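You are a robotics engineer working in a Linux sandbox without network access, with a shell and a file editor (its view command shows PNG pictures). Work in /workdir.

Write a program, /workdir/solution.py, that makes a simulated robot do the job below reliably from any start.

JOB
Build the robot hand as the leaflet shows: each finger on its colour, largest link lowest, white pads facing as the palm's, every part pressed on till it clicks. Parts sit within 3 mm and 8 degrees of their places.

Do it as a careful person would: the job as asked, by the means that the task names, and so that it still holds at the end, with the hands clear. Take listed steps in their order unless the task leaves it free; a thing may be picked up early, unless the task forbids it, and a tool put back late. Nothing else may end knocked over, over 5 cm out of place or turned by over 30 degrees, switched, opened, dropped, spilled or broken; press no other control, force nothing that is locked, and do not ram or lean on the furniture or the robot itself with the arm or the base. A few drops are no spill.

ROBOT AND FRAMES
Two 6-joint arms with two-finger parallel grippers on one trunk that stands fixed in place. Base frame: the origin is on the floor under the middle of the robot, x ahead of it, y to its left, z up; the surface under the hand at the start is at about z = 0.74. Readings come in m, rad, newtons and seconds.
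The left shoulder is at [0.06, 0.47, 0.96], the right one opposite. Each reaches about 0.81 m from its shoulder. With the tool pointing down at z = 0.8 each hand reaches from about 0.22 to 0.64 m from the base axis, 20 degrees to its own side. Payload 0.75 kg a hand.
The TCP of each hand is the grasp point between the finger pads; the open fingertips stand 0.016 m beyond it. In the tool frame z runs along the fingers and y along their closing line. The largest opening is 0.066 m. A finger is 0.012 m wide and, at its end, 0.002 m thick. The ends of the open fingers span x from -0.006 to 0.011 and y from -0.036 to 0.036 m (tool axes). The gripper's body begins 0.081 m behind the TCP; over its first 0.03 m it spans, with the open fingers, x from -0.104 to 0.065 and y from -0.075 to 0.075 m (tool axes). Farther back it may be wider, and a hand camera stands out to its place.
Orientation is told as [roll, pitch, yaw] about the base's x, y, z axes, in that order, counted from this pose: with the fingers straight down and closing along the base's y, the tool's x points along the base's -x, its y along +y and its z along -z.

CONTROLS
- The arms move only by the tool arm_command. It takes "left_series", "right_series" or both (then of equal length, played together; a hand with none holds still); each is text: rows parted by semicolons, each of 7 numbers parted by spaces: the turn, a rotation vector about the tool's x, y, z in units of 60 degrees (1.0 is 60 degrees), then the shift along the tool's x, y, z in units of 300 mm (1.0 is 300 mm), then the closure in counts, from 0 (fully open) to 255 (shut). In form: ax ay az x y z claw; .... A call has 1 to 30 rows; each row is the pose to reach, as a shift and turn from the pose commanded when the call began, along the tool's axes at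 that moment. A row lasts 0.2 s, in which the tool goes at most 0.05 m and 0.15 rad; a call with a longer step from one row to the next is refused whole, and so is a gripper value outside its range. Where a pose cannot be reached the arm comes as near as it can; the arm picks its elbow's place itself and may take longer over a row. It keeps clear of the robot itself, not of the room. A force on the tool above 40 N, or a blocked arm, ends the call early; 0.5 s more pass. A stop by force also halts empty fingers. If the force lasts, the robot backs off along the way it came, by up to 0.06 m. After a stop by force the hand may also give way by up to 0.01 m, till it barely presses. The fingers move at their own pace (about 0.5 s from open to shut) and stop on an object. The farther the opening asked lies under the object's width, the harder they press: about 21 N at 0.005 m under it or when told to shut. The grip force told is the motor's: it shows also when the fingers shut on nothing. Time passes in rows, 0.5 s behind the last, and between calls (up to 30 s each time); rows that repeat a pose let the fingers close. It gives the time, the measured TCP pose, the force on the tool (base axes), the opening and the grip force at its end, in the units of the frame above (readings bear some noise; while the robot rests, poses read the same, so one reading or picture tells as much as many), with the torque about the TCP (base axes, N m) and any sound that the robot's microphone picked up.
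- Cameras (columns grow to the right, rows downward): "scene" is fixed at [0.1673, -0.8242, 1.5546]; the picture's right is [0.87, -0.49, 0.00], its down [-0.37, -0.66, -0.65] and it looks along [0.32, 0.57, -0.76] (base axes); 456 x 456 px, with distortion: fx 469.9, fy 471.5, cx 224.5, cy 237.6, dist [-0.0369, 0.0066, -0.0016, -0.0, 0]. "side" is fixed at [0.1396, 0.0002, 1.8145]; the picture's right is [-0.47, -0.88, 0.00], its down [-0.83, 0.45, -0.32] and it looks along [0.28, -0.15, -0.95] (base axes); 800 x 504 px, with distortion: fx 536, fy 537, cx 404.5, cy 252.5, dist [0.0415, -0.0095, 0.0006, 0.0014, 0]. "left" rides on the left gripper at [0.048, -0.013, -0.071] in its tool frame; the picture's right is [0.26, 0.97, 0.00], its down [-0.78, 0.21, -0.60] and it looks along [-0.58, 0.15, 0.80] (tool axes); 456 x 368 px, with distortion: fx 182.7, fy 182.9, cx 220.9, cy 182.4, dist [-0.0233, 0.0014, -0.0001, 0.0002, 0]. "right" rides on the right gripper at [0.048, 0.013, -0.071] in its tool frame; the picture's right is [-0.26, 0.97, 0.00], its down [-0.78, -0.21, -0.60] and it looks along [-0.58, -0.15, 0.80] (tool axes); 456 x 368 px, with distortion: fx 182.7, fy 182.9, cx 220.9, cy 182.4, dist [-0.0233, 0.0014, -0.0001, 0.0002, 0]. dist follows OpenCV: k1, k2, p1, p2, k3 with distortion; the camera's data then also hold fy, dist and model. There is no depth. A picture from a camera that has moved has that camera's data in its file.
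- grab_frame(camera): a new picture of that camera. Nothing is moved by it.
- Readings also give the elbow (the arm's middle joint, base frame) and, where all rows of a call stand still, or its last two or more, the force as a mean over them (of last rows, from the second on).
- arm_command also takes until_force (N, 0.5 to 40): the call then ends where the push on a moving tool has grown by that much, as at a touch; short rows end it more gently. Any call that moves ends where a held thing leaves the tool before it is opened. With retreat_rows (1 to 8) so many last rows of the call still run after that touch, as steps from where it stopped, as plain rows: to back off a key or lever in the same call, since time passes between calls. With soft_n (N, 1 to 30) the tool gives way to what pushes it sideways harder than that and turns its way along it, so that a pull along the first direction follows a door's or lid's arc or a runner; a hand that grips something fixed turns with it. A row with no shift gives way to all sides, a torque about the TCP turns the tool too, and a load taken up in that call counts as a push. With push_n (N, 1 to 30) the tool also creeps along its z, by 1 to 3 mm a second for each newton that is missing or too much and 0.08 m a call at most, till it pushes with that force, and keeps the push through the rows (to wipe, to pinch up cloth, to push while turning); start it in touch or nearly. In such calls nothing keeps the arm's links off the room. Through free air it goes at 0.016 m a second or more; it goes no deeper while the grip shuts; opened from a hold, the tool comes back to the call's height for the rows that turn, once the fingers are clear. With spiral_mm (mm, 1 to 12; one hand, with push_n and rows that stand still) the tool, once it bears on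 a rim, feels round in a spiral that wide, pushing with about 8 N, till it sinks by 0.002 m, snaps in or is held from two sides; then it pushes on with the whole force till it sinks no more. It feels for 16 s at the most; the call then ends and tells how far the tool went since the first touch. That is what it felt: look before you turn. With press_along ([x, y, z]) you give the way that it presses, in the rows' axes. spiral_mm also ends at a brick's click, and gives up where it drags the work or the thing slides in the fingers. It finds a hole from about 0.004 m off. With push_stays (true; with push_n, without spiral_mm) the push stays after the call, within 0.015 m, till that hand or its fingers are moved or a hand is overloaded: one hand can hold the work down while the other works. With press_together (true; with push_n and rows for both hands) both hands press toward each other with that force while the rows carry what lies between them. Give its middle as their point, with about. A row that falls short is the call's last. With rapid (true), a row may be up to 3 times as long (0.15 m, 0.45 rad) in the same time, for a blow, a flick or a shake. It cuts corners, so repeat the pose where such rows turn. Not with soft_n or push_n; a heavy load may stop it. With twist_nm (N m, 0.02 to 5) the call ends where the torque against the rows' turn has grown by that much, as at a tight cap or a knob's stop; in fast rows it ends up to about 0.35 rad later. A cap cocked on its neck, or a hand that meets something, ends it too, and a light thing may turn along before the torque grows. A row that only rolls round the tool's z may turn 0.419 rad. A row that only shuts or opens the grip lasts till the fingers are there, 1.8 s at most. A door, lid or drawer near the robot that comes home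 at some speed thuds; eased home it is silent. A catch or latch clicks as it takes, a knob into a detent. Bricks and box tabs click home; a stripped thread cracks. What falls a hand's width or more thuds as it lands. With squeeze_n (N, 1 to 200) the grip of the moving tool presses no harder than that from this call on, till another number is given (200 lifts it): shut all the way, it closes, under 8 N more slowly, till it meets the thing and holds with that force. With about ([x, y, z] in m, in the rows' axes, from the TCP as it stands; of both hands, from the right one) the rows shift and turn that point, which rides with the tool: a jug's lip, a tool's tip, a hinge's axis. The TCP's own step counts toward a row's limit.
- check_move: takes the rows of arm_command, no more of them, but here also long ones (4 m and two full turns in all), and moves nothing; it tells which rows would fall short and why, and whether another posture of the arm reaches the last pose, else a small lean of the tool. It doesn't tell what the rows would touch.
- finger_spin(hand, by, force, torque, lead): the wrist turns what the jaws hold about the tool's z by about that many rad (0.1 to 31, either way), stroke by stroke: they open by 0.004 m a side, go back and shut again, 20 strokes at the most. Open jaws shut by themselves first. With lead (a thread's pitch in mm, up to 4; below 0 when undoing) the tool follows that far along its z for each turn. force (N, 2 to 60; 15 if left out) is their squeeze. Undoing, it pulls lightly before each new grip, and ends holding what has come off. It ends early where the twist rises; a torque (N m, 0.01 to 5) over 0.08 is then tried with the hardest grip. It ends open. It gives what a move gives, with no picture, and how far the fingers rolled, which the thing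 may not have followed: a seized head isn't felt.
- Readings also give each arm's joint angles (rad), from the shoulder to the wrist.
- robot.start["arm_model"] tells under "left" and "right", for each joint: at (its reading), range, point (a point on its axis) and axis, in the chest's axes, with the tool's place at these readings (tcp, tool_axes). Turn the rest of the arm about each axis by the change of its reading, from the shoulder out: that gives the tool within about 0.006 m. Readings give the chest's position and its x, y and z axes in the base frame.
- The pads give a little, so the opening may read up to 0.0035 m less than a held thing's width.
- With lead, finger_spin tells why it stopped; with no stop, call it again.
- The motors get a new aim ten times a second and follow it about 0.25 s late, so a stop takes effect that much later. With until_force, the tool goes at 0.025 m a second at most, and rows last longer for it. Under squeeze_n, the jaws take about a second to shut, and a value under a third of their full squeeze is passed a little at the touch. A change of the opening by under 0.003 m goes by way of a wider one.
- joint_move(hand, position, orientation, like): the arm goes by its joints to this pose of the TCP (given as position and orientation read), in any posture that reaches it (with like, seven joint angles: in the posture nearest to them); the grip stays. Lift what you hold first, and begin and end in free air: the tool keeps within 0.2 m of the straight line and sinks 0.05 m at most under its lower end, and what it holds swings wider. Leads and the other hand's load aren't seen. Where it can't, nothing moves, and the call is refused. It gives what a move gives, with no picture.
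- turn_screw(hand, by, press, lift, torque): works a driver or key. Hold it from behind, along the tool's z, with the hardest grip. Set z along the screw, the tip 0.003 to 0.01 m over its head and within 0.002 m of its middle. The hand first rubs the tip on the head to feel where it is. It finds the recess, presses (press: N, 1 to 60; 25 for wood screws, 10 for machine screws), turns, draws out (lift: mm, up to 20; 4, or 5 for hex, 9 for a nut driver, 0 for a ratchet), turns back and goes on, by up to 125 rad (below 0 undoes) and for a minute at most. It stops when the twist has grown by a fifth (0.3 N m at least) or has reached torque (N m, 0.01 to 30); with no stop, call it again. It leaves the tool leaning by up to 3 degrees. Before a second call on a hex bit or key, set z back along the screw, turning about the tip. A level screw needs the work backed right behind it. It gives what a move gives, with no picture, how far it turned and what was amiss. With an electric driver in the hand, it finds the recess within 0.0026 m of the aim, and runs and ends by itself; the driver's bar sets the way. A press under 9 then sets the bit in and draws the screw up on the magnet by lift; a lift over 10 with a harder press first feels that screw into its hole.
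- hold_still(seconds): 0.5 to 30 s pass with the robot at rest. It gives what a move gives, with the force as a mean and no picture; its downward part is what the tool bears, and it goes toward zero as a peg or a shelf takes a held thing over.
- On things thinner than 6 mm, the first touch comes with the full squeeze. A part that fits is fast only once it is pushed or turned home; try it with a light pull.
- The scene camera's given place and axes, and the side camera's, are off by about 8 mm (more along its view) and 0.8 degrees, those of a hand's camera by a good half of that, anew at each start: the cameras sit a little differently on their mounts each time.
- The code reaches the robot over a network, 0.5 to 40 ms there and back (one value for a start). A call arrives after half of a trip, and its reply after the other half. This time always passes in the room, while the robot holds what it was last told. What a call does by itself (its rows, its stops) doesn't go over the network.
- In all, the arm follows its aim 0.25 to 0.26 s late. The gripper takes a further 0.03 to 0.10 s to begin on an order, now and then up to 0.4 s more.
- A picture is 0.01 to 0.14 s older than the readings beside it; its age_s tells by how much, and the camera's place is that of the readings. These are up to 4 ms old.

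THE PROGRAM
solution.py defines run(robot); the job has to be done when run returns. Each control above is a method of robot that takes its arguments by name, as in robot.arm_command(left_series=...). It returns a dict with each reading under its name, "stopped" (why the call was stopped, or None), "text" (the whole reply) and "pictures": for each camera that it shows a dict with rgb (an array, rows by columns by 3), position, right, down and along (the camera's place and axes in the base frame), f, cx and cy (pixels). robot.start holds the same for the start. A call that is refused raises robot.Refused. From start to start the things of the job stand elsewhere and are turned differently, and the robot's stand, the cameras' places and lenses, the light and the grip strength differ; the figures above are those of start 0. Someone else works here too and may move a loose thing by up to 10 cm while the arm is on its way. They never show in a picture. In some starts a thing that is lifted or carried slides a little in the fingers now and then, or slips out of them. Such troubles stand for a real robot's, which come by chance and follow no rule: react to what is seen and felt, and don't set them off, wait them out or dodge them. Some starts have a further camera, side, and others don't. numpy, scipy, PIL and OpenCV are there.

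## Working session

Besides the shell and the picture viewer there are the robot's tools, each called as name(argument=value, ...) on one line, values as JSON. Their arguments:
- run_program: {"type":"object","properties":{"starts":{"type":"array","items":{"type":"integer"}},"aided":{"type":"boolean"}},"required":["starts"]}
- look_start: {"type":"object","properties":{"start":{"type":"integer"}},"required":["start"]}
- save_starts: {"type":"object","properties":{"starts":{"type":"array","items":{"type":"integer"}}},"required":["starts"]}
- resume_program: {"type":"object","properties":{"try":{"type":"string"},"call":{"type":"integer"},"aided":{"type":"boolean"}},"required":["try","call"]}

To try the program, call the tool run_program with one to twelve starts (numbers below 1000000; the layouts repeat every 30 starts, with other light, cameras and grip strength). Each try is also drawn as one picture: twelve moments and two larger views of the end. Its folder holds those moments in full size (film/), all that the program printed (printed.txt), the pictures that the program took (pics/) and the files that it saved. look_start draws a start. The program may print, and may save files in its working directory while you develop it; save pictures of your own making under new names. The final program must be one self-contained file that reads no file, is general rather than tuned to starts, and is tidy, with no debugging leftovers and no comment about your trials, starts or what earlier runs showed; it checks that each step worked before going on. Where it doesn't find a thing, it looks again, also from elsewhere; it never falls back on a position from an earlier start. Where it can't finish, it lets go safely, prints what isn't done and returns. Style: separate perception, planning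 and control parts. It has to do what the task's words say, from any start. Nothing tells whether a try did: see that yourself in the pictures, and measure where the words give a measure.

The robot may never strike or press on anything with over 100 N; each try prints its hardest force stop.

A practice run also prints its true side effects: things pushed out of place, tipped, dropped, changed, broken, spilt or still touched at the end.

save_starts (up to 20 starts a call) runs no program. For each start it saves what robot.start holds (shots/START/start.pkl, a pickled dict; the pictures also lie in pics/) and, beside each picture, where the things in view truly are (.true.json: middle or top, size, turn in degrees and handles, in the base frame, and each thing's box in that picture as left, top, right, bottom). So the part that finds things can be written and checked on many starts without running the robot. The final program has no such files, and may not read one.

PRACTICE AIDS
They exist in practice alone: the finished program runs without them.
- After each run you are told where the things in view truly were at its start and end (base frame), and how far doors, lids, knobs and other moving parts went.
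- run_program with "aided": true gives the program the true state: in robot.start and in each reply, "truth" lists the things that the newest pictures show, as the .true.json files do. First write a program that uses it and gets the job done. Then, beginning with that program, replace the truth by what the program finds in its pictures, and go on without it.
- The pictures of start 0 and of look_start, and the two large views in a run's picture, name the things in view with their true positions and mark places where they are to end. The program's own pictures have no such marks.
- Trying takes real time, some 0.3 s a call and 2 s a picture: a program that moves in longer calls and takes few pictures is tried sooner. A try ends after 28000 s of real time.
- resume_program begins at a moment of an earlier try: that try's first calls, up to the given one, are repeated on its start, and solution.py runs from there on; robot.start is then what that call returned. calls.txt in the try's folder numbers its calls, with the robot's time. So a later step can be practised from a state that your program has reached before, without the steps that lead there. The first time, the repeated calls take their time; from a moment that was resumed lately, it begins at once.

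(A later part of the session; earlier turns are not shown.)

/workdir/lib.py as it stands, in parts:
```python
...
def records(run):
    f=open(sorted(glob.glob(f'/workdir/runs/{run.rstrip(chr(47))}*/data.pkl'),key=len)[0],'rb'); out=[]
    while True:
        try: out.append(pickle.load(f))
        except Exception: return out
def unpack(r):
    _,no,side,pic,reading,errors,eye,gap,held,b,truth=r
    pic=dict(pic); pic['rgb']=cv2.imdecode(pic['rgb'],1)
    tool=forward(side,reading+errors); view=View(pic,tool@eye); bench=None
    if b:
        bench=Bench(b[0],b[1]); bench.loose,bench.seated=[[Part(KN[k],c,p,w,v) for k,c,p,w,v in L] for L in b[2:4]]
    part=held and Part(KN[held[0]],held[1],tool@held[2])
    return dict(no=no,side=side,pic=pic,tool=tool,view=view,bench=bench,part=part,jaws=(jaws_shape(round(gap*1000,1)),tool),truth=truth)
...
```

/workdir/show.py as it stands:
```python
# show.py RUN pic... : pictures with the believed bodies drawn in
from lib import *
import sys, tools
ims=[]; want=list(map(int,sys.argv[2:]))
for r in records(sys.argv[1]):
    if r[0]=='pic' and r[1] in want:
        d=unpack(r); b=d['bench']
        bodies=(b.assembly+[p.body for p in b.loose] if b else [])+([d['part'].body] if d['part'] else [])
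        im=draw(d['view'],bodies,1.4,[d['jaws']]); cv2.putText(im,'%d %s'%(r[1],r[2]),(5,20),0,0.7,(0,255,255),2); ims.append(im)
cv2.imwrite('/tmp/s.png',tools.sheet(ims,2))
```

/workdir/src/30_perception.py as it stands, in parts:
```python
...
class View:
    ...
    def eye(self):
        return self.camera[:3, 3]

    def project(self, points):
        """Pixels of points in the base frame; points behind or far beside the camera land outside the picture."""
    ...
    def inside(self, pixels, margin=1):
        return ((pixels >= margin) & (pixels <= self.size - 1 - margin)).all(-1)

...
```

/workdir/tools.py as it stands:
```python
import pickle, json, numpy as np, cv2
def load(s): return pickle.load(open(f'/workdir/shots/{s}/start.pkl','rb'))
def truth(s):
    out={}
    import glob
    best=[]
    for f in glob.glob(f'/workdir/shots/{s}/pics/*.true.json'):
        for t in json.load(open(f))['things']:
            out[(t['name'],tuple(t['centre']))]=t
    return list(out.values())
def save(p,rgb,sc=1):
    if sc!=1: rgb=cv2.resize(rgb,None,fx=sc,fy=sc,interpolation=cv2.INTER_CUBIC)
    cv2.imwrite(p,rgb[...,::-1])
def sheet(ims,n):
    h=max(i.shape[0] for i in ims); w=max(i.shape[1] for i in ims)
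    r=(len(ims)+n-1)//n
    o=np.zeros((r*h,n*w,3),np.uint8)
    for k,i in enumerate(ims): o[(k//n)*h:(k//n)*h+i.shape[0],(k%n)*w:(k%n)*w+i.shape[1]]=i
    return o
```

run_program(starts=[300,302,304,306,308,310,312,314,316,318,320,322], aided=true)

```text
start 300: the program ran to its end; ended at 880 s after 435 calls; force stops 0; side effects: none; picture: runs/023_start300/film.png
truly, at the start (base frame, m): red knuckle middle [0.316, -0.108, 0.768], turned 91.0 degrees; red long link middle [0.409, -0.369, 0.763], turned -165.0 degrees; red short link middle [0.322, -0.478, 0.758], turned -147.0 degrees; fingertip middle [0.375, 0.035, 0.755], turned -175.0 degrees; green knuckle middle [0.507, 0.212, 0.768], turned 69.0 degrees; green long link middle [0.268, -0.248, 0.763], turned -65.0 degrees; green short link middle [0.555, 0.082, 0.758], turned -100.0 degrees; fingertip middle [0.336, -0.565, 0.755], turned -128.0 degrees; blue knuckle middle [0.492, -0.323, 0.768], turned 162.0 degrees; blue long link middle [0.573, -0.105, 0.763], turned -73.0 degrees; blue short link middle [0.365, 0.08, 0.758], turned -134.0 degrees; fingertip middle [0.25, -0.129, 0.755], turned 157.0 degrees; yellow knuckle middle [0.452, 0.055, 0.768], turned -32.0 degrees; yellow long link middle [0.502, -0.517, 0.763], turned 13.0 degrees; yellow short link middle [0.26, -0.078, 0.758], turned 88.0 degrees; fingertip middle [0.546, -0.014, 0.755], turned -15.0 degrees
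truly, at the end (base frame, m): red knuckle middle [0.428, -0.108, 0.864], turned -90.0 degrees; red long link middle [0.428, -0.107, 0.905], turned -90.0 degrees; red short link middle [0.424, -0.107, 0.935], turned -90.0 degrees; fingertip middle [0.425, -0.16, 0.957], turned 97.0 degrees; green knuckle middle [0.427, -0.16, 0.864], turned -90.0 degrees; green long link middle [0.427, -0.16, 0.905], turned -91.0 degrees; green short link middle [0.424, -0.16, 0.935], turned -90.0 degrees; fingertip middle [0.425, -0.212, 0.957], turned -77.0 degrees; blue knuckle middle [0.427, -0.212, 0.863], turned -90.0 degrees; blue long link middle [0.427, -0.212, 0.904], turned -90.0 degrees; blue short link middle [0.424, -0.212, 0.935], turned -90.0 degrees; fingertip middle [0.425, -0.268, 0.914], turned -78.0 degrees; yellow knuckle middle [0.427, -0.268, 0.82], turned -90.0 degrees; yellow long link middle [0.427, -0.268, 0.861], turned -90.0 degrees; yellow short link middle [0.424, -0.268, 0.892], turned -91.0 degrees; fingertip middle [0.425, -0.107, 0.957], turned -79.0 degrees
The hand is built.

start 302: the program ran to its end; ended at 1135 s after 520 calls; force stops 0; side effects: none; picture: runs/023_start302/film.png
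truly, at the start (base frame, m): red knuckle middle [0.583, -0.237, 0.768], turned -70.0 degrees; red long link middle [0.314, -0.233, 0.763], turned 16.0 degrees; red short link middle [0.566, -0.3, 0.758], turned 100.0 degrees; fingertip middle [0.349, 0.044, 0.755], turned 129.0 degrees; green knuckle middle [0.481, 0.172, 0.768], turned -56.0 degrees; green long link middle [0.39, -0.303, 0.763], turned 130.0 degrees; green short link middle [0.379, -0.095, 0.758], turned 113.0 degrees; fingertip middle [0.425, -0.467, 0.755], turned -65.0 degrees; blue knuckle middle [0.371, -0.246, 0.768], turned -100.0 degrees; blue long link middle [0.326, -0.047, 0.763], turned 77.0 degrees; blue short link middle [0.591, -0.02, 0.758], turned -56.0 degrees; fingertip middle [0.382, 0.396, 0.755], turned 140.0 degrees; yellow knuckle middle [0.474, 0.303, 0.768], turned 141.0 degrees; yellow long link middle [0.306, -0.342, 0.763], turned 172.0 degrees; yellow short link middle [0.539, 0.174, 0.758], turned -166.0 degrees; fingertip middle [0.58, 0.095, 0.755], turned 94.0 degrees
truly, at the end (base frame, m): red knuckle middle [0.478, 0.042, 0.864], turned -89.0 degrees; red long link middle [0.478, 0.042, 0.905], turned -90.0 degrees; red short link middle [0.475, 0.041, 0.935], turned -90.0 degrees; fingertip middle [0.475, -0.118, 0.914], turned 95.0 degrees; green knuckle middle [0.477, -0.01, 0.863], turned -90.0 degrees; green long link middle [0.477, -0.01, 0.904], turned -90.0 degrees; green short link middle [0.474, -0.01, 0.935], turned -90.0 degrees; fingertip middle [0.475, -0.061, 0.957], turned -81.0 degrees; blue knuckle middle [0.478, -0.062, 0.864], turned -90.0 degrees; blue long link middle [0.478, -0.061, 0.905], turned -90.0 degrees; blue short link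 middle [0.474, -0.061, 0.935], turned -89.0 degrees; fingertip middle [0.476, 0.041, 0.957], turned -7.0 degrees; yellow knuckle middle [0.477, -0.118, 0.82], turned -89.0 degrees; yellow long link middle [0.477, -0.118, 0.861], turned -89.0 degrees; yellow short link middle [0.474, -0.118, 0.892], turned -88.0 degrees; fingertip middle [0.475, -0.01, 0.957], turned 82.0 degrees
The hand is built.

start 304: the program ran to its end; ended at 864 s after 455 calls; force stops 0; side effects: none; picture: runs/023_start304/film.png
truly, at the start (base frame, m): red knuckle middle [0.532, -0.407, 0.768], turned 33.0 degrees; red long link middle [0.552, -0.17, 0.763], turned -55.0 degrees; red short link middle [0.484, -0.472, 0.758], turned -117.0 degrees; fingertip middle [0.381, 0.171, 0.755], turned 180.0 degrees; green knuckle middle [0.332, 0.132, 0.768], turned 15.0 degrees; green long link middle [0.452, -0.38, 0.763], turned -135.0 degrees; green short link middle [0.265, 0.243, 0.758], turned 122.0 degrees; fingertip middle [0.317, -0.444, 0.755], turned -98.0 degrees; blue knuckle middle [0.504, -0.318, 0.768], turned -87.0 degrees; blue long link middle [0.385, -0.258, 0.763], turned -82.0 degrees; blue short link middle [0.35, 0.047, 0.758], turned -30.0 degrees; fingertip middle [0.549, 0.234, 0.755], turned -164.0 degrees; yellow knuckle middle [0.445, 0.015, 0.768], turned 39.0 degrees; yellow long link middle [0.321, -0.098, 0.763], turned 133.0 degrees; yellow short link middle [0.438, 0.13, 0.758], turned -174.0 degrees; fingertip middle [0.345, -0.185, 0.755], turned -18.0 degrees
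truly, at the end (base frame, m): red knuckle middle [0.427, -0.058, 0.863], turned -90.0 degrees; red long link middle [0.427, -0.058, 0.904], turned -90.0 degrees; red short link middle [0.424, -0.058, 0.935], turned -89.0 degrees; fingertip middle [0.425, -0.11, 0.957], turned 117.0 degrees; green knuckle middle [0.427, -0.11, 0.864], turned -90.0 degrees; green long link middle [0.427, -0.11, 0.905], turned -90.0 degrees; green short link middle [0.424, -0.11, 0.935], turned -89.0 degrees; fingertip middle [0.425, -0.218, 0.914], turned -72.0 degrees; blue knuckle middle [0.427, -0.162, 0.863], turned -90.0 degrees; blue long link middle [0.427, -0.162, 0.904], turned -90.0 degrees; blue short link middle [0.424, -0.162, 0.935], turned -89.0 degrees; fingertip middle [0.425, -0.058, 0.957], turned 100.0 degrees; yellow knuckle middle [0.427, -0.218, 0.82], turned -90.0 degrees; yellow long link middle [0.427, -0.218, 0.861], turned -90.0 degrees; yellow short link middle [0.424, -0.218, 0.892], turned -90.0 degrees; fingertip middle [0.425, -0.162, 0.957], turned 28.0 degrees
The hand is built.

start 306: the program ran to its end; ended at 1014 s after 510 calls; force stops 0; side effects: none; picture: runs/023_start306/film.png
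truly, at the start (base frame, m): red knuckle middle [0.436, -0.31, 0.768], turned 5.0 degrees; red long link middle [0.402, -0.382, 0.763], turned 47.0 degrees; red short link middle [0.261, -0.057, 0.758], turned 144.0 degrees; fingertip middle [0.614, 0.235, 0.755], turned 48.0 degrees; green knuckle middle [0.26, 0.126, 0.768], turned 150.0 degrees; green long link middle [0.488, -0.18, 0.763], turned -104.0 degrees; green short link middle [0.285, -0.006, 0.758], turned 29.0 degrees; fingertip middle [0.422, -0.196, 0.755], turned -115.0 degrees; blue knuckle middle [0.25, -0.183, 0.768], turned 158.0 degrees; blue long link middle [0.423, -0.13, 0.763], turned -148.0 degrees; blue short link middle [0.53, 0.183, 0.758], turned -93.0 degrees; fingertip middle [0.375, 0.397, 0.755], turned -156.0 degrees; yellow knuckle middle [0.277, 0.427, 0.768], turned -119.0 degrees; yellow long link middle [0.273, -0.119, 0.763], turned -18.0 degrees; yellow short link middle [0.32, 0.253, 0.758], turned -143.0 degrees; fingertip middle [0.508, 0.253, 0.755], turned 107.0 degrees
truly, at the end (base frame, m): red knuckle middle [0.377, 0.042, 0.863], turned -90.0 degrees; red long link middle [0.377, 0.042, 0.904], turned -90.0 degrees; red short link middle [0.374, 0.042, 0.935], turned -90.0 degrees; fingertip middle [0.375, -0.062, 0.957], turned -33.0 degrees; green knuckle middle [0.377, -0.01, 0.864], turned -90.0 degrees; green long link middle [0.377, -0.01, 0.905], turned -90.0 degrees; green short link middle [0.373, -0.009, 0.935], turned -89.0 degrees; fingertip middle [0.375, -0.118, 0.914], turned -29.0 degrees; blue knuckle middle [0.377, -0.062, 0.864], turned -90.0 degrees; blue long link middle [0.377, -0.062, 0.904], turned -90.0 degrees; blue short link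 middle [0.374, -0.062, 0.935], turned -90.0 degrees; fingertip middle [0.375, 0.042, 0.957], turned -20.0 degrees; yellow knuckle middle [0.378, -0.118, 0.821], turned -89.0 degrees; yellow long link middle [0.378, -0.118, 0.861], turned -90.0 degrees; yellow short link middle [0.374, -0.118, 0.892], turned -90.0 degrees; fingertip middle [0.374, -0.009, 0.957], turned 8.0 degrees
The hand is built.

start 308: the program ran to its end; ended at 1210 s after 543 calls; force stops 0; side effects: none; picture: runs/023_start308/film.png
truly, at the start (base frame, m): red knuckle middle [0.293, -0.086, 0.768], turned 60.0 degrees; red long link middle [0.332, 0.038, 0.763], turned 96.0 degrees; red short link middle [0.31, -0.299, 0.758], turned 128.0 degrees; fingertip middle [0.422, 0.19, 0.755], turned 100.0 degrees; green knuckle middle [0.541, 0.09, 0.768], turned -90.0 degrees; green long link middle [0.422, -0.131, 0.763], turned 85.0 degrees; green short link middle [0.271, -0.016, 0.758], turned -64.0 degrees; fingertip middle [0.387, -0.206, 0.755], turned 39.0 degrees; blue knuckle middle [0.445, -0.394, 0.768], turned 142.0 degrees; blue long link middle [0.504, -0.124, 0.763], turned 114.0 degrees; blue short link middle [0.336, 0.323, 0.758], turned 149.0 degrees; fingertip middle [0.283, 0.041, 0.755], turned -74.0 degrees; yellow knuckle middle [0.323, 0.156, 0.768], turned -63.0 degrees; yellow long link middle [0.511, -0.204, 0.763], turned 121.0 degrees; yellow short link middle [0.244, 0.25, 0.758], turned -157.0 degrees; fingertip middle [0.53, 0.282, 0.755], turned 142.0 degrees
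truly, at the end (base frame, m): red knuckle middle [0.428, 0.092, 0.863], turned -90.0 degrees; red long link middle [0.428, 0.092, 0.904], turned -89.0 degrees; red short link middle [0.424, 0.092, 0.935], turned -88.0 degrees; fingertip middle [0.425, 0.092, 0.957], turned -52.0 degrees; green knuckle middle [0.427, 0.04, 0.864], turned -90.0 degrees; green long link middle [0.427, 0.04, 0.905], turned -91.0 degrees; green short link middle [0.424, 0.04, 0.935], turned -91.0 degrees; fingertip middle [0.427, -0.067, 0.914], turned -75.0 degrees; blue knuckle middle [0.427, -0.012, 0.864], turned -91.0 degrees; blue long link middle [0.427, -0.011, 0.905], turned -91.0 degrees; blue short link middle [0.424, -0.011, 0.935], turned -90.0 degrees; fingertip middle [0.424, 0.04, 0.957], turned 129.0 degrees; yellow knuckle middle [0.428, -0.068, 0.821], turned -90.0 degrees; yellow long link middle [0.429, -0.068, 0.862], turned -90.0 degrees; yellow short link middle [0.425, -0.067, 0.892], turned -90.0 degrees; fingertip middle [0.425, -0.011, 0.957], turned 46.0 degrees
The hand is built.

start 310: the program ran to its end; ended at 691 s after 337 calls; force stops 0; side effects: none; picture: runs/023_start310/film.png
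truly, at the start (base frame, m): red knuckle middle [0.34, -0.342, 0.768], turned -71.0 degrees; red long link middle [0.281, -0.432, 0.763], turned -122.0 degrees; red short link middle [0.511, -0.222, 0.758], turned 157.0 degrees; fingertip middle [0.47, -0.142, 0.755], turned 172.0 degrees; green knuckle middle [0.315, 0.154, 0.768], turned 130.0 degrees; green long link middle [0.39, -0.638, 0.763], turned -81.0 degrees; green short link middle [0.362, -0.013, 0.758], turned 74.0 degrees; fingertip middle [0.436, -0.469, 0.755], turned 173.0 degrees; blue knuckle middle [0.218, -0.598, 0.768], turned -130.0 degrees; blue long link middle [0.487, -0.295, 0.763], turned -81.0 degrees; blue short link middle [0.387, 0.066, 0.758], turned -80.0 degrees; fingertip middle [0.302, -0.058, 0.755], turned 32.0 degrees; yellow knuckle middle [0.508, -0.047, 0.768], turned -51.0 degrees; yellow long link middle [0.457, -0.361, 0.763], turned -162.0 degrees; yellow short link middle [0.209, -0.194, 0.758], turned 130.0 degrees; fingertip middle [0.299, 0.22, 0.755], turned 95.0 degrees
truly, at the end (base frame, m): red knuckle middle [0.377, -0.108, 0.864], turned -91.0 degrees; red long link middle [0.377, -0.108, 0.905], turned -90.0 degrees; red short link middle [0.511, -0.222, 0.758], turned 157.0 degrees; fingertip middle [0.47, -0.142, 0.755], turned 172.0 degrees; green knuckle middle [0.378, -0.16, 0.863], turned -91.0 degrees; green long link middle [0.377, -0.16, 0.905], turned -90.0 degrees; green short link middle [0.362, -0.013, 0.758], turned 74.0 degrees; fingertip middle [0.436, -0.469, 0.755], turned 173.0 degrees; blue knuckle middle [0.377, -0.212, 0.864], turned -90.0 degrees; blue long link middle [0.377, -0.212, 0.905], turned -90.0 degrees; blue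 short link middle [0.387, 0.066, 0.758], turned -80.0 degrees; fingertip middle [0.302, -0.058, 0.755], turned 32.0 degrees; yellow knuckle middle [0.377, -0.268, 0.821], turned -89.0 degrees; yellow long link middle [0.378, -0.268, 0.862], turned -90.0 degrees; yellow short link middle [0.209, -0.194, 0.758], turned 130.0 degrees; fingertip middle [0.299, 0.22, 0.755], turned 95.0 degrees
Not done: no yellow short link is to be found within reach. Parts that are not on the hand: yellow short link, blue short link, green short link, red short link, yellow fingertip, blue fingertip, green fingertip, red fingertip.

start 312: the program ran to its end; ended at 1049 s after 496 calls; force stops 0; side effects: none; picture: runs/023_start312/film.png
truly, at the start (base frame, m): red knuckle middle [0.26, -0.267, 0.768], turned 41.0 degrees; red long link middle [0.243, -0.086, 0.763], turned -3.0 degrees; red short link middle [0.325, -0.165, 0.758], turned 83.0 degrees; fingertip middle [0.286, 0.075, 0.755], turned 107.0 degrees; green knuckle middle [0.454, -0.234, 0.768], turned 55.0 degrees; green long link middle [0.39, -0.251, 0.763], turned -100.0 degrees; green short link middle [0.566, -0.072, 0.758], turned -1.0 degrees; fingertip middle [0.226, -0.199, 0.755], turned -138.0 degrees; blue knuckle middle [0.49, -0.327, 0.768], turned 156.0 degrees; blue long link middle [0.395, -0.309, 0.763], turned 51.0 degrees; blue short link middle [0.461, 0.136, 0.758], turned 0.0 degrees; fingertip middle [0.384, 0.162, 0.755], turned -164.0 degrees; yellow knuckle middle [0.35, 0.399, 0.768], turned -27.0 degrees; yellow long link middle [0.406, -0.389, 0.763], turned -131.0 degrees; yellow short link middle [0.352, 0.063, 0.758], turned -82.0 degrees; fingertip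 middle [0.459, -0.173, 0.755], turned -165.0 degrees
truly, at the end (base frame, m): red knuckle middle [0.377, -0.008, 0.864], turned -90.0 degrees; red long link middle [0.378, -0.008, 0.904], turned -90.0 degrees; red short link middle [0.374, -0.008, 0.935], turned -91.0 degrees; fingertip middle [0.375, -0.112, 0.957], turned -21.0 degrees; green knuckle middle [0.377, -0.06, 0.864], turned -90.0 degrees; green long link middle [0.378, -0.06, 0.905], turned -90.0 degrees; green short link middle [0.374, -0.06, 0.935], turned -90.0 degrees; fingertip middle [0.375, -0.06, 0.957], turned -171.0 degrees; blue knuckle middle [0.377, -0.112, 0.864], turned -89.0 degrees; blue long link middle [0.377, -0.112, 0.905], turned -89.0 degrees; blue short link middle [0.374, -0.112, 0.935], turned -90.0 degrees; fingertip middle [0.375, -0.008, 0.957], turned 45.0 degrees; yellow knuckle middle [0.377, -0.168, 0.821], turned -90.0 degrees; yellow long link middle [0.377, -0.168, 0.861], turned -90.0 degrees; yellow short link middle [0.374, -0.168, 0.892], turned -89.0 degrees; fingertip middle [0.375, -0.168, 0.914], turned 157.0 degrees
The hand is built.

start 314: the program ran to its end; ended at 981 s after 507 calls; force stops 0; side effects: none; picture: runs/023_start314/film.png
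truly, at the start (base frame, m): red knuckle middle [0.582, -0.153, 0.768], turned -125.0 degrees; red long link middle [0.413, -0.532, 0.763], turned -89.0 degrees; red short link middle [0.512, -0.133, 0.758], turned 113.0 degrees; fingertip middle [0.481, 0.04, 0.755], turned -106.0 degrees; green knuckle middle [0.396, 0.156, 0.768], turned -67.0 degrees; green long link middle [0.372, -0.242, 0.763], turned 127.0 degrees; green short link middle [0.574, 0.067, 0.758], turned 75.0 degrees; fingertip middle [0.43, -0.405, 0.755], turned 111.0 degrees; blue knuckle middle [0.304, -0.069, 0.768], turned 101.0 degrees; blue long link middle [0.366, -0.414, 0.763], turned -7.0 degrees; blue short link middle [0.537, -0.088, 0.758], turned -76.0 degrees; fingertip middle [0.349, 0.041, 0.755], turned -88.0 degrees; yellow knuckle middle [0.35, 0.268, 0.768], turned 79.0 degrees; yellow long link middle [0.381, -0.341, 0.763], turned 163.0 degrees; yellow short link middle [0.305, -0.224, 0.758], turned -91.0 degrees; fingertip middle [0.312, -0.011, 0.755], turned 29.0 degrees
truly, at the end (base frame, m): red knuckle middle [0.428, -0.058, 0.864], turned -90.0 degrees; red long link middle [0.428, -0.058, 0.904], turned -90.0 degrees; red short link middle [0.424, -0.058, 0.935], turned -89.0 degrees; fingertip middle [0.425, -0.058, 0.957], turned 169.0 degrees; green knuckle middle [0.427, -0.11, 0.863], turned -90.0 degrees; green long link middle [0.427, -0.11, 0.904], turned -90.0 degrees; green short link middle [0.424, -0.11, 0.935], turned -90.0 degrees; fingertip middle [0.425, -0.162, 0.957], turned 109.0 degrees; blue knuckle middle [0.427, -0.162, 0.864], turned -90.0 degrees; blue long link middle [0.428, -0.162, 0.904], turned -90.0 degrees; blue short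 link middle [0.424, -0.162, 0.935], turned -90.0 degrees; fingertip middle [0.425, -0.11, 0.957], turned -168.0 degrees; yellow knuckle middle [0.427, -0.218, 0.82], turned -90.0 degrees; yellow long link middle [0.427, -0.218, 0.861], turned -90.0 degrees; yellow short link middle [0.424, -0.218, 0.892], turned -90.0 degrees; fingertip middle [0.425, -0.218, 0.914], turned 21.0 degrees
The hand is built.

start 316: the program ran to its end; ended at 786 s after 409 calls; force stops 0; side effects: none; picture: runs/023_start316/film.png
truly, at the start (base frame, m): red knuckle middle [0.475, -0.14, 0.768], turned -171.0 degrees; red long link middle [0.426, -0.528, 0.763], turned -140.0 degrees; red short link middle [0.453, -0.465, 0.758], turned 88.0 degrees; fingertip middle [0.295, -0.002, 0.755], turned 58.0 degrees; green knuckle middle [0.389, 0.027, 0.768], turned 174.0 degrees; green long link middle [0.521, -0.382, 0.763], turned 15.0 degrees; green short link middle [0.521, 0.094, 0.758], turned -95.0 degrees; fingertip middle [0.441, -0.349, 0.755], turned -23.0 degrees; blue knuckle middle [0.538, -0.195, 0.768], turned -36.0 degrees; blue long link middle [0.332, -0.254, 0.763], turned 49.0 degrees; blue short link middle [0.401, 0.176, 0.758], turned 5.0 degrees; fingertip middle [0.245, -0.126, 0.755], turned 110.0 degrees; yellow knuckle middle [0.308, 0.102, 0.768], turned 82.0 degrees; yellow long link middle [0.321, -0.568, 0.763], turned 69.0 degrees; yellow short link middle [0.292, 0.219, 0.758], turned -115.0 degrees; fingertip middle [0.25, -0.255, 0.755], turned -56.0 degrees
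truly, at the end (base frame, m): red knuckle middle [0.378, -0.058, 0.864], turned -90.0 degrees; red long link middle [0.378, -0.058, 0.905], turned -90.0 degrees; red short link middle [0.374, -0.058, 0.935], turned -90.0 degrees; fingertip middle [0.375, -0.162, 0.957], turned -51.0 degrees; green knuckle middle [0.377, -0.11, 0.864], turned -90.0 degrees; green long link middle [0.378, -0.11, 0.905], turned -89.0 degrees; green short link middle [0.374, -0.11, 0.935], turned -90.0 degrees; fingertip middle [0.375, -0.218, 0.914], turned -15.0 degrees; blue knuckle middle [0.377, -0.162, 0.864], turned -90.0 degrees; blue long link middle [0.377, -0.162, 0.905], turned -89.0 degrees; blue short link middle [0.374, -0.162, 0.935], turned -90.0 degrees; fingertip middle [0.375, -0.11, 0.957], turned 113.0 degrees; yellow knuckle middle [0.377, -0.218, 0.821], turned -90.0 degrees; yellow long link middle [0.377, -0.218, 0.861], turned -90.0 degrees; yellow short link middle [0.374, -0.218, 0.892], turned -90.0 degrees; fingertip middle [0.375, -0.058, 0.957], turned -87.0 degrees
The hand is built.

start 318: the program ran to its end; ended at 833 s after 428 calls; force stops 0; side effects: none; picture: runs/023_start318/film.png
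truly, at the start (base frame, m): red knuckle middle [0.543, 0.07, 0.768], turned 123.0 degrees; red long link middle [0.278, 0.128, 0.763], turned 84.0 degrees; red short link middle [0.427, -0.197, 0.758], turned 159.0 degrees; fingertip middle [0.276, 0.225, 0.755], turned -146.0 degrees; green knuckle middle [0.367, 0.447, 0.768], turned 116.0 degrees; green long link middle [0.335, -0.098, 0.763], turned 80.0 degrees; green short link middle [0.537, 0.344, 0.758], turned 164.0 degrees; fingertip middle [0.496, -0.034, 0.755], turned 107.0 degrees; blue knuckle middle [0.507, 0.267, 0.768], turned 25.0 degrees; blue long link middle [0.385, -0.25, 0.763], turned 146.0 degrees; blue short link middle [0.546, 0.147, 0.758], turned 110.0 degrees; fingertip middle [0.428, 0.265, 0.755], turned -1.0 degrees; yellow knuckle middle [0.311, 0.293, 0.768], turned 173.0 degrees; yellow long link middle [0.312, 0.007, 0.763], turned -112.0 degrees; yellow short link middle [0.67, 0.285, 0.758], turned 72.0 degrees; fingertip middle [0.238, 0.352, 0.755], turned 62.0 degrees
truly, at the end (base frame, m): red knuckle middle [0.428, 0.192, 0.864], turned -91.0 degrees; red long link middle [0.427, 0.192, 0.905], turned -91.0 degrees; red short link middle [0.424, 0.192, 0.935], turned -90.0 degrees; fingertip middle [0.425, 0.032, 0.914], turned 11.0 degrees; green knuckle middle [0.428, 0.14, 0.864], turned -90.0 degrees; green long link middle [0.427, 0.14, 0.905], turned -90.0 degrees; green short link middle [0.424, 0.14, 0.935], turned -90.0 degrees; fingertip middle [0.425, 0.192, 0.957], turned 38.0 degrees; blue knuckle middle [0.428, 0.088, 0.864], turned -91.0 degrees; blue long link middle [0.428, 0.088, 0.905], turned -89.0 degrees; blue short link middle [0.424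, 0.088, 0.935], turned -90.0 degrees; fingertip middle [0.425, 0.14, 0.957], turned -22.0 degrees; yellow knuckle middle [0.428, 0.032, 0.82], turned -90.0 degrees; yellow long link middle [0.428, 0.032, 0.861], turned -91.0 degrees; yellow short link middle [0.424, 0.032, 0.892], turned -90.0 degrees; fingertip middle [0.426, 0.088, 0.957], turned 169.0 degrees
The hand is built.

start 320: the program ran to its end; ended at 1157 s after 574 calls; force stops 0; side effects: none; picture: runs/023_start320/film.png
truly, at the start (base frame, m): red knuckle middle [0.589, -0.242, 0.768], turned 37.0 degrees; red long link middle [0.365, -0.216, 0.763], turned -169.0 degrees; red short link middle [0.549, -0.058, 0.758], turned 68.0 degrees; fingertip middle [0.263, 0.29, 0.755], turned 63.0 degrees; green knuckle middle [0.478, -0.046, 0.768], turned 35.0 degrees; green long link middle [0.29, 0.1, 0.763], turned 165.0 degrees; green short link middle [0.4, 0.26, 0.758], turned 88.0 degrees; fingertip middle [0.488, -0.251, 0.755], turned 152.0 degrees; blue knuckle middle [0.433, -0.164, 0.768], turned -134.0 degrees; blue long link middle [0.405, -0.289, 0.763], turned 132.0 degrees; blue short link middle [0.336, 0.486, 0.758], turned 156.0 degrees; fingertip middle [0.277, 0.206, 0.755], turned 130.0 degrees; yellow knuckle middle [0.38, 0.367, 0.768], turned 101.0 degrees; yellow long link middle [0.255, -0.215, 0.763], turned 172.0 degrees; yellow short link middle [0.445, 0.432, 0.758], turned 85.0 degrees; fingertip middle [0.539, 0.232, 0.755], turned -46.0 degrees
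truly, at the end (base frame, m): red knuckle middle [0.428, 0.192, 0.864], turned -91.0 degrees; red long link middle [0.428, 0.192, 0.904], turned -90.0 degrees; red short link middle [0.424, 0.192, 0.935], turned -90.0 degrees; fingertip middle [0.425, 0.192, 0.957], turned -42.0 degrees; green knuckle middle [0.428, 0.14, 0.864], turned -90.0 degrees; green long link middle [0.428, 0.14, 0.904], turned -91.0 degrees; green short link middle [0.424, 0.14, 0.935], turned -90.0 degrees; fingertip middle [0.425, 0.033, 0.914], turned 108.0 degrees; blue knuckle middle [0.428, 0.088, 0.864], turned -90.0 degrees; blue long link middle [0.427, 0.088, 0.905], turned -90.0 degrees; blue short link middle [0.424, 0.088, 0.935], turned -91.0 degrees; fingertip middle [0.425, 0.139, 0.957], turned 101.0 degrees; yellow knuckle middle [0.428, 0.032, 0.821], turned -90.0 degrees; yellow long link middle [0.428, 0.032, 0.862], turned -90.0 degrees; yellow short link middle [0.424, 0.033, 0.892], turned -90.0 degrees; fingertip middle [0.425, 0.088, 0.957], turned -87.0 degrees
The hand is built.

start 322: the program ran to its end; ended at 845 s after 446 calls; force stops 0; side effects: none; picture: runs/023_start322/film.png
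truly, at the start (base frame, m): red knuckle middle [0.569, -0.172, 0.768], turned 153.0 degrees; red long link middle [0.286, -0.264, 0.763], turned -131.0 degrees; red short link middle [0.443, -0.255, 0.758], turned 115.0 degrees; fingertip middle [0.291, 0.323, 0.755], turned -165.0 degrees; green knuckle middle [0.318, 0.089, 0.768], turned -146.0 degrees; green long link middle [0.338, -0.537, 0.763], turned -76.0 degrees; green short link middle [0.39, 0.12, 0.758], turned 1.0 degrees; fingertip middle [0.247, -0.333, 0.755], turned 61.0 degrees; blue knuckle middle [0.482, -0.329, 0.768], turned 2.0 degrees; blue long link middle [0.569, -0.474, 0.763], turned -129.0 degrees; blue short link middle [0.457, 0.287, 0.758], turned -129.0 degrees; fingertip middle [0.31, -0.148, 0.755], turned 113.0 degrees; yellow knuckle middle [0.332, 0.228, 0.768], turned -138.0 degrees; yellow long link middle [0.323, -0.094, 0.763], turned -139.0 degrees; yellow short link middle [0.396, 0.304, 0.758], turned -175.0 degrees; fingertip middle [0.347, 0.03, 0.755], turned -46.0 degrees
truly, at the end (base frame, m): red knuckle middle [0.428, -0.008, 0.864], turned -91.0 degrees; red long link middle [0.428, -0.009, 0.905], turned -90.0 degrees; red short link middle [0.424, -0.01, 0.935], turned -90.0 degrees; fingertip middle [0.425, -0.01, 0.957], turned 29.0 degrees; green knuckle middle [0.428, -0.06, 0.863], turned -90.0 degrees; green long link middle [0.428, -0.06, 0.904], turned -90.0 degrees; green short link middle [0.424, -0.06, 0.935], turned -90.0 degrees; fingertip middle [0.425, -0.06, 0.957], turned -51.0 degrees; blue knuckle middle [0.427, -0.112, 0.863], turned -90.0 degrees; blue long link middle [0.428, -0.112, 0.904], turned -91.0 degrees; blue short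 link middle [0.424, -0.112, 0.935], turned -90.0 degrees; fingertip middle [0.425, -0.168, 0.914], turned 110.0 degrees; yellow knuckle middle [0.428, -0.168, 0.82], turned -91.0 degrees; yellow long link middle [0.428, -0.168, 0.861], turned -91.0 degrees; yellow short link middle [0.424, -0.168, 0.892], turned -91.0 degrees; fingertip middle [0.425, -0.112, 0.957], turned 17.0 degrees
The hand is built.
```

```bash
cd /workdir; cp -r src /tmp/src_023; for d in runs/023*; do echo "$d retry $(grep -c retry $d/log.txt) mishap $(grep -c MISHAP $d/log.txt) replanned $(grep -c replanned $d/log.txt) relay $(grep -c 'STEP.*relay' $d/log.txt) gone $(grep -c gone $d/log.txt) doubt $(grep -c doubt $d/log.txt) straighten $(grep -c ' round ' $d/log.txt) $(tail -1 $d/log.txt)"; done; grep -E "STEP|MISHAP|retry|replanned|room|doubt|gone|lean|END|reach|studied|BENCH" runs/023_start310/log.txt | cut -c1-420
```

```text
runs/023_start300 retry 0 mishap 1 replanned 0 relay 3 gone 0 doubt 1 straighten 0 1304 880.3 c435 p70 END cpu 205
runs/023_start302 retry 3 mishap 1 replanned 1 relay 5 gone 1 doubt 0 straighten 1 1636 1134.6 c520 p79 END cpu 311
runs/023_start304 retry 2 mishap 0 replanned 2 relay 2 gone 1 doubt 1 straighten 0 1258 864.4 c455 p70 END cpu 176
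runs/023_start306 retry 8 mishap 0 replanned 2 relay 1 gone 0 doubt 1 straighten 0 1474 1013.6 c510 p82 END cpu 230
runs/023_start308 retry 2 mishap 0 replanned 0 relay 3 gone 0 doubt 0 straighten 4 1676 1210.2 c543 p95 END cpu 286
runs/023_start310 retry 0 mishap 0 replanned 1 relay 0 gone 4 doubt 2 straighten 0 1017 691.3 c337 p93 END cpu 169
runs/023_start312 retry 2 mishap 1 replanned 1 relay 2 gone 1 doubt 0 straighten 1 1469 1049.3 c496 p90 END cpu 254
runs/023_start314 retry 4 mishap 0 replanned 2 relay 3 gone 0 doubt 1 straighten 0 1351 980.8 c507 p82 END cpu 193
runs/023_start316 retry 0 mishap 0 replanned 0 relay 2 gone 1 doubt 1 straighten 0 1122 786.5 c409 p65 END cpu 145
runs/023_start318 retry 1 mishap 0 replanned 1 relay 3 gone 0 doubt 0 straighten 0 1178 832.6 c428 p65 END cpu 153
runs/023_start320 retry 4 mishap 1 replanned 3 relay 5 gone 0 doubt 1 straighten 0 1553 1157.3 c574 p93 END cpu 236
runs/023_start322 retry 1 mishap 0 replanned 0 relay 3 gone 1 doubt 1 straighten 0 1187 845.0 c446 p71 END cpu 153
 342 184.9 c70 p30 BENCH survey leaflet (array([ 634.5, -304.8]), -13) green knuckle [318. 155.] w10; yellow knuckle [510. -45.] w17; blue long link [ 490. -294.] w16; red short link [ 514. -221.] w15; blue short link [390.  66.] w16; green short link [366. -14.] w16; fingertip [ 472. -141.] w14; fingertip [303. -59.] w13; red knuckle [ 343. -342.] w18; blue knuckle [ 219. -597.] w10; red long link [ 285. -433.] w8; 
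 350 184.9 c70 p30 room yellow short link [ 212.8 -193.5  758. ] inf 2.31
 369 195.2 c73 p31 doubt yellow short link False True 0.87
 405 207.1 c78 p33 studied yellow knuckle [ 197.5 -193.4  759. ] False [0. 0. 0. 0.]
 423 227.1 c81 p34 STEP yellow knuckle right final cost 1.2 face 90 tilt -15 h 35 [512.1 -45.8 768.8]  upright [  0. -90. -90. -90.]
 434 239.2 c88 p35 replanned (True, np.float64(0.7611427847670825))
 454 256.1 c102 p37 doubt blue knuckle False True 0.85
 480 264.8 c106 p39 studied blue knuckle [ 220.9 -599.   767.8] True [  0. -80. -66. -80.]
 489 277.2 c108 p40 STEP blue knuckle right final cost -0.4 face 90 tilt 15 h 27 [ 222.3 -597.9  766.9]  upright [  0.  -90.  -50.4 -90. ]
 517 310.0 c130 p42 STEP green knuckle left final cost 1.7 face -180 tilt 42 h 27 [317.8 153.8 767.1]  upright [  0.  -90.  -66.8 -90. ]
 552 345.2 c149 p44 STEP red knuckle right final cost -0.2 face -180 tilt -15 h 27 [ 343.1 -340.8  767.6]  upright [  0. -90. -90. -90.]
 577 368.6 c166 p45 BENCH knuckle leaflet (array([ 634.5, -304.8]), -13) blue long link [ 490. -294.] w16; red short link [ 514. -221.] w15; blue short link [391.  66.] w23; green short link [366. -14.] w16; fingertip [ 472. -141.] w14; fingertip [303. -58.] w12; red long link [ 285. -433.] w8; green long link [ 393. -635.] w10; fingertip [ 438. -468.] w13; yellow long link [ 460. -361.] w10; yellow knuckle [ 198. -1
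 586 374.3 c168 p46 STEP yellow long link right final cost -0.6 face -180 tilt -0 h 21 [ 461.3 -359.8  763.1]  upright [  0.  -90.  -75.4 -90. ]
 620 405.8 c190 p48 STEP blue long link right final cost -0.6 face 90 tilt -0 h 21 [ 491.7 -294.3  762.8]  upright [  0.  -90.  -78.6 -90. ]
 661 440.7 c213 p50 STEP green long link right final cost -0.4 face -180 tilt -0 h 21 [ 394.6 -636.3  762.7]  upright [  0.  -90.  -69.1 -90. ]
 699 473.6 c234 p52 STEP red long link right final cost -0.4 face -180 tilt 15 h 21 [ 284.6 -432.4  763.2]  upright [  0.  -90.  -80.9 -90. ]
 724 497.0 c250 p53 BENCH long link leaflet (array([ 634.5, -304.8]), -13) red short link [ 514. -221.] w15; blue short link [391.  66.] w23; green short link [366. -14.] w16; fingertip [ 472. -138.] w15; fingertip [303. -58.] w12; fingertip [ 440. -467.] w21; yellow knuckle [ 198. -193.] w5; fingertip [300. 220.] w20; fingertip [747. 191.] w1; fingertip [751. 236.] w1
 820 543.3 c264 p60 gone yellow short link [ 212.1 -194.2  758. ] 3.16
 894 596.9 c293 p74 gone fingertip [752.9 192.6 755. ] 0.57
 894 596.9 c293 p74 gone fingertip [750.7 236.4 755. ] 0.73
1011 681.5 c336 p93 gone yellow long link [ 205.4 -189.1  763.5] 1.12
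1017 691.3 c337 p93 END cpu 169
```

```bash
cd /workdir && awk '{split($4,a,"p"); if (a[2]>=30 && a[2]<=33) print}' runs/023_start310/log.txt | cut -c1-220; grep identify runs/023_start310/log.txt | cut -c1-200; OMP_NUM_THREADS=1 python show.py 023_start310 31 32 33 60
```

```text
 342 184.9 c70 p30 BENCH survey leaflet (array([ 634.5, -304.8]), -13) green knuckle [318. 155.] w10; yellow knuckle [510. -45.] w17; blue long link [ 490. -294.] w16; red short link [ 514. -221.] w15; blue short link [3
 350 184.9 c70 p30 room yellow short link [ 212.8 -193.5  758. ] inf 2.31
 369 195.2 c73 p31 examine yellow short link [ 0.  -5.7 -2.6 -2.9] [  0.  -18.7  -3.5 -18. ] [87.  77.6 89.5 70.9]
 369 195.2 c73 p31 doubt yellow short link False True 0.87
 405 207.1 c78 p33 identify ['kn', 'kn', 'kn', 'kn', 'kn', 'kn', 'kn', 'kn', 'kn', 'kn'] [462.4 409.8 483.5 607.6 473.2 444.6 420.1 492.7 581.2 494.9]
 405 207.1 c78 p33 studied yellow knuckle [ 197.5 -193.4  759. ] False [0. 0. 0. 0.]
 405 207.1 c78 p33 identify ['kn', 'kn', 'kn', 'kn', 'kn', 'kn', 'kn', 'kn', 'kn', 'kn'] [462.4 409.8 483.5 607.6 473.2 444.6 420.1 492.7 581.2 494.9]
 479 264.8 c106 p39 identify ['kn', 'kn', 'kn', 'kn', 'kn', 'kn', 'kn', 'kn', 'kn', 'lo'] [1082.2  757.4  708.   545.4  526.4 1082.2  782.4  710.6  706.2  505.1]
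```

View /tmp/s.png

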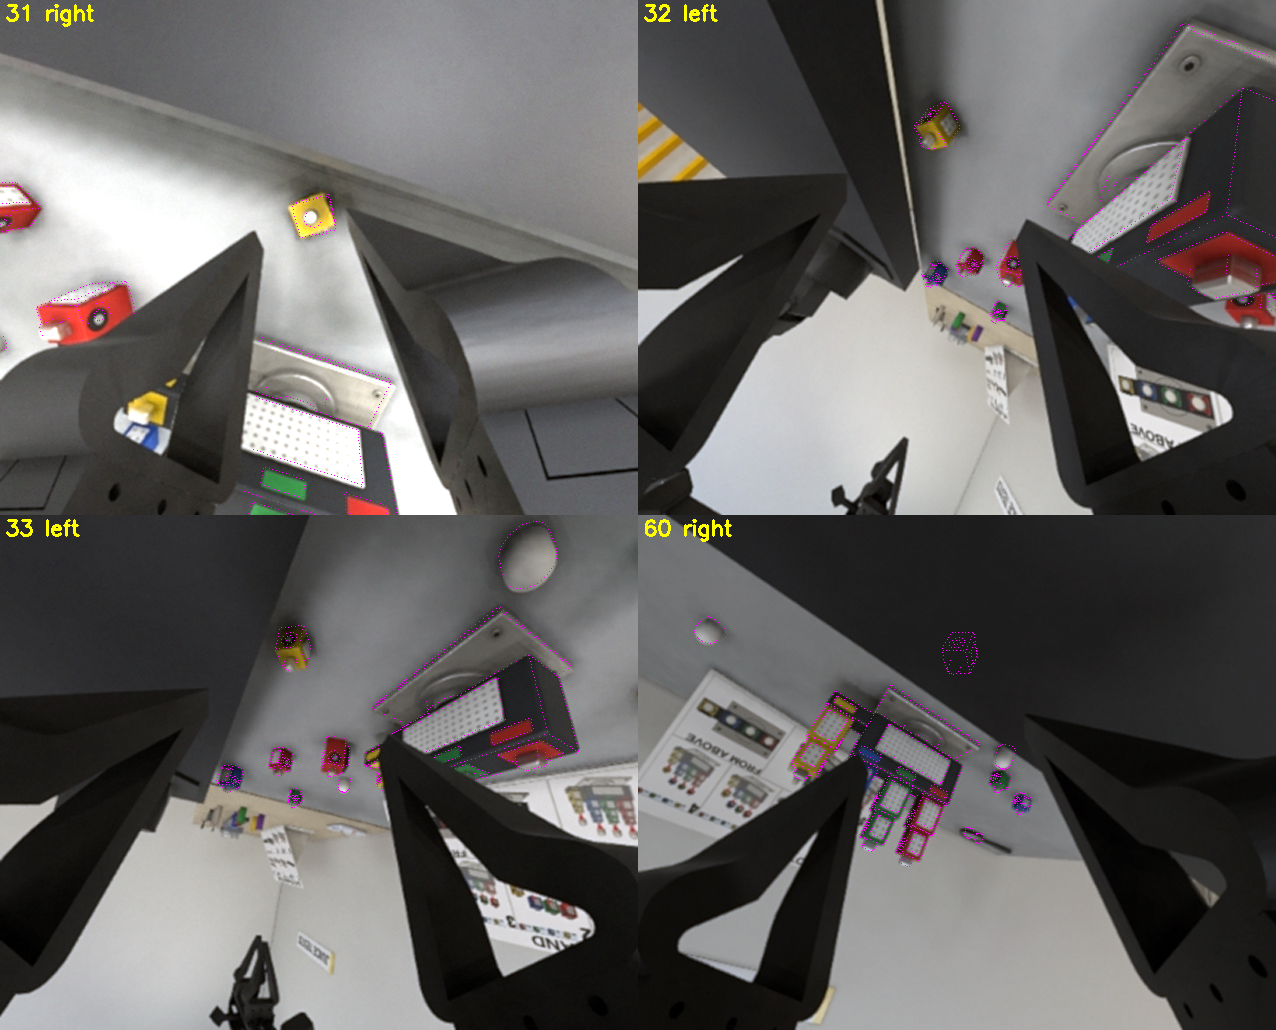

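```bash
cd /workdir && cat > t84.py <<'E'
from lib import *
import tools
ims=[]
def line(im,v,a,b,col):
    p=v.project(np.linspace(a,b,400))*1.4
    for q in p[v.inside(p/1.4)]: im[int(q[1]),int(q[0])]=col
for r in records('023_start310'):
    if r[0]=='pic' and r[1] in (31,32,33,60):
        d=unpack(r); v=d['view']
        im=cv2.resize(np.clip((v.image/v.image.max())**0.6*255,0,255).astype(np.uint8)[...,::-1].copy(),None,fx=1.4,fy=1.4)
        for x,z,col in ((.155,.74,(0,255,0)),(.16,.82,(255,0,255)),(.16,.78,(0,255,255)),(.17,.83,(255,255,0))):
            line(im,v,np.array([x,-.6,z]),np.array([x,.6,z]),col)
        print(r[1],v.eye.round(3)); ims.append(im)
cv2.imwrite('/tmp/s.png',tools.sheet(ims,2))
E
OMP_NUM_THREADS=1 python t84.py
```

```text
31 [ 0.188 -0.188  0.93 ]
32 [ 0.298 -0.028  0.911]
33 [ 0.174 -0.023  0.935]
60 [ 0.045 -0.231  0.943]
```

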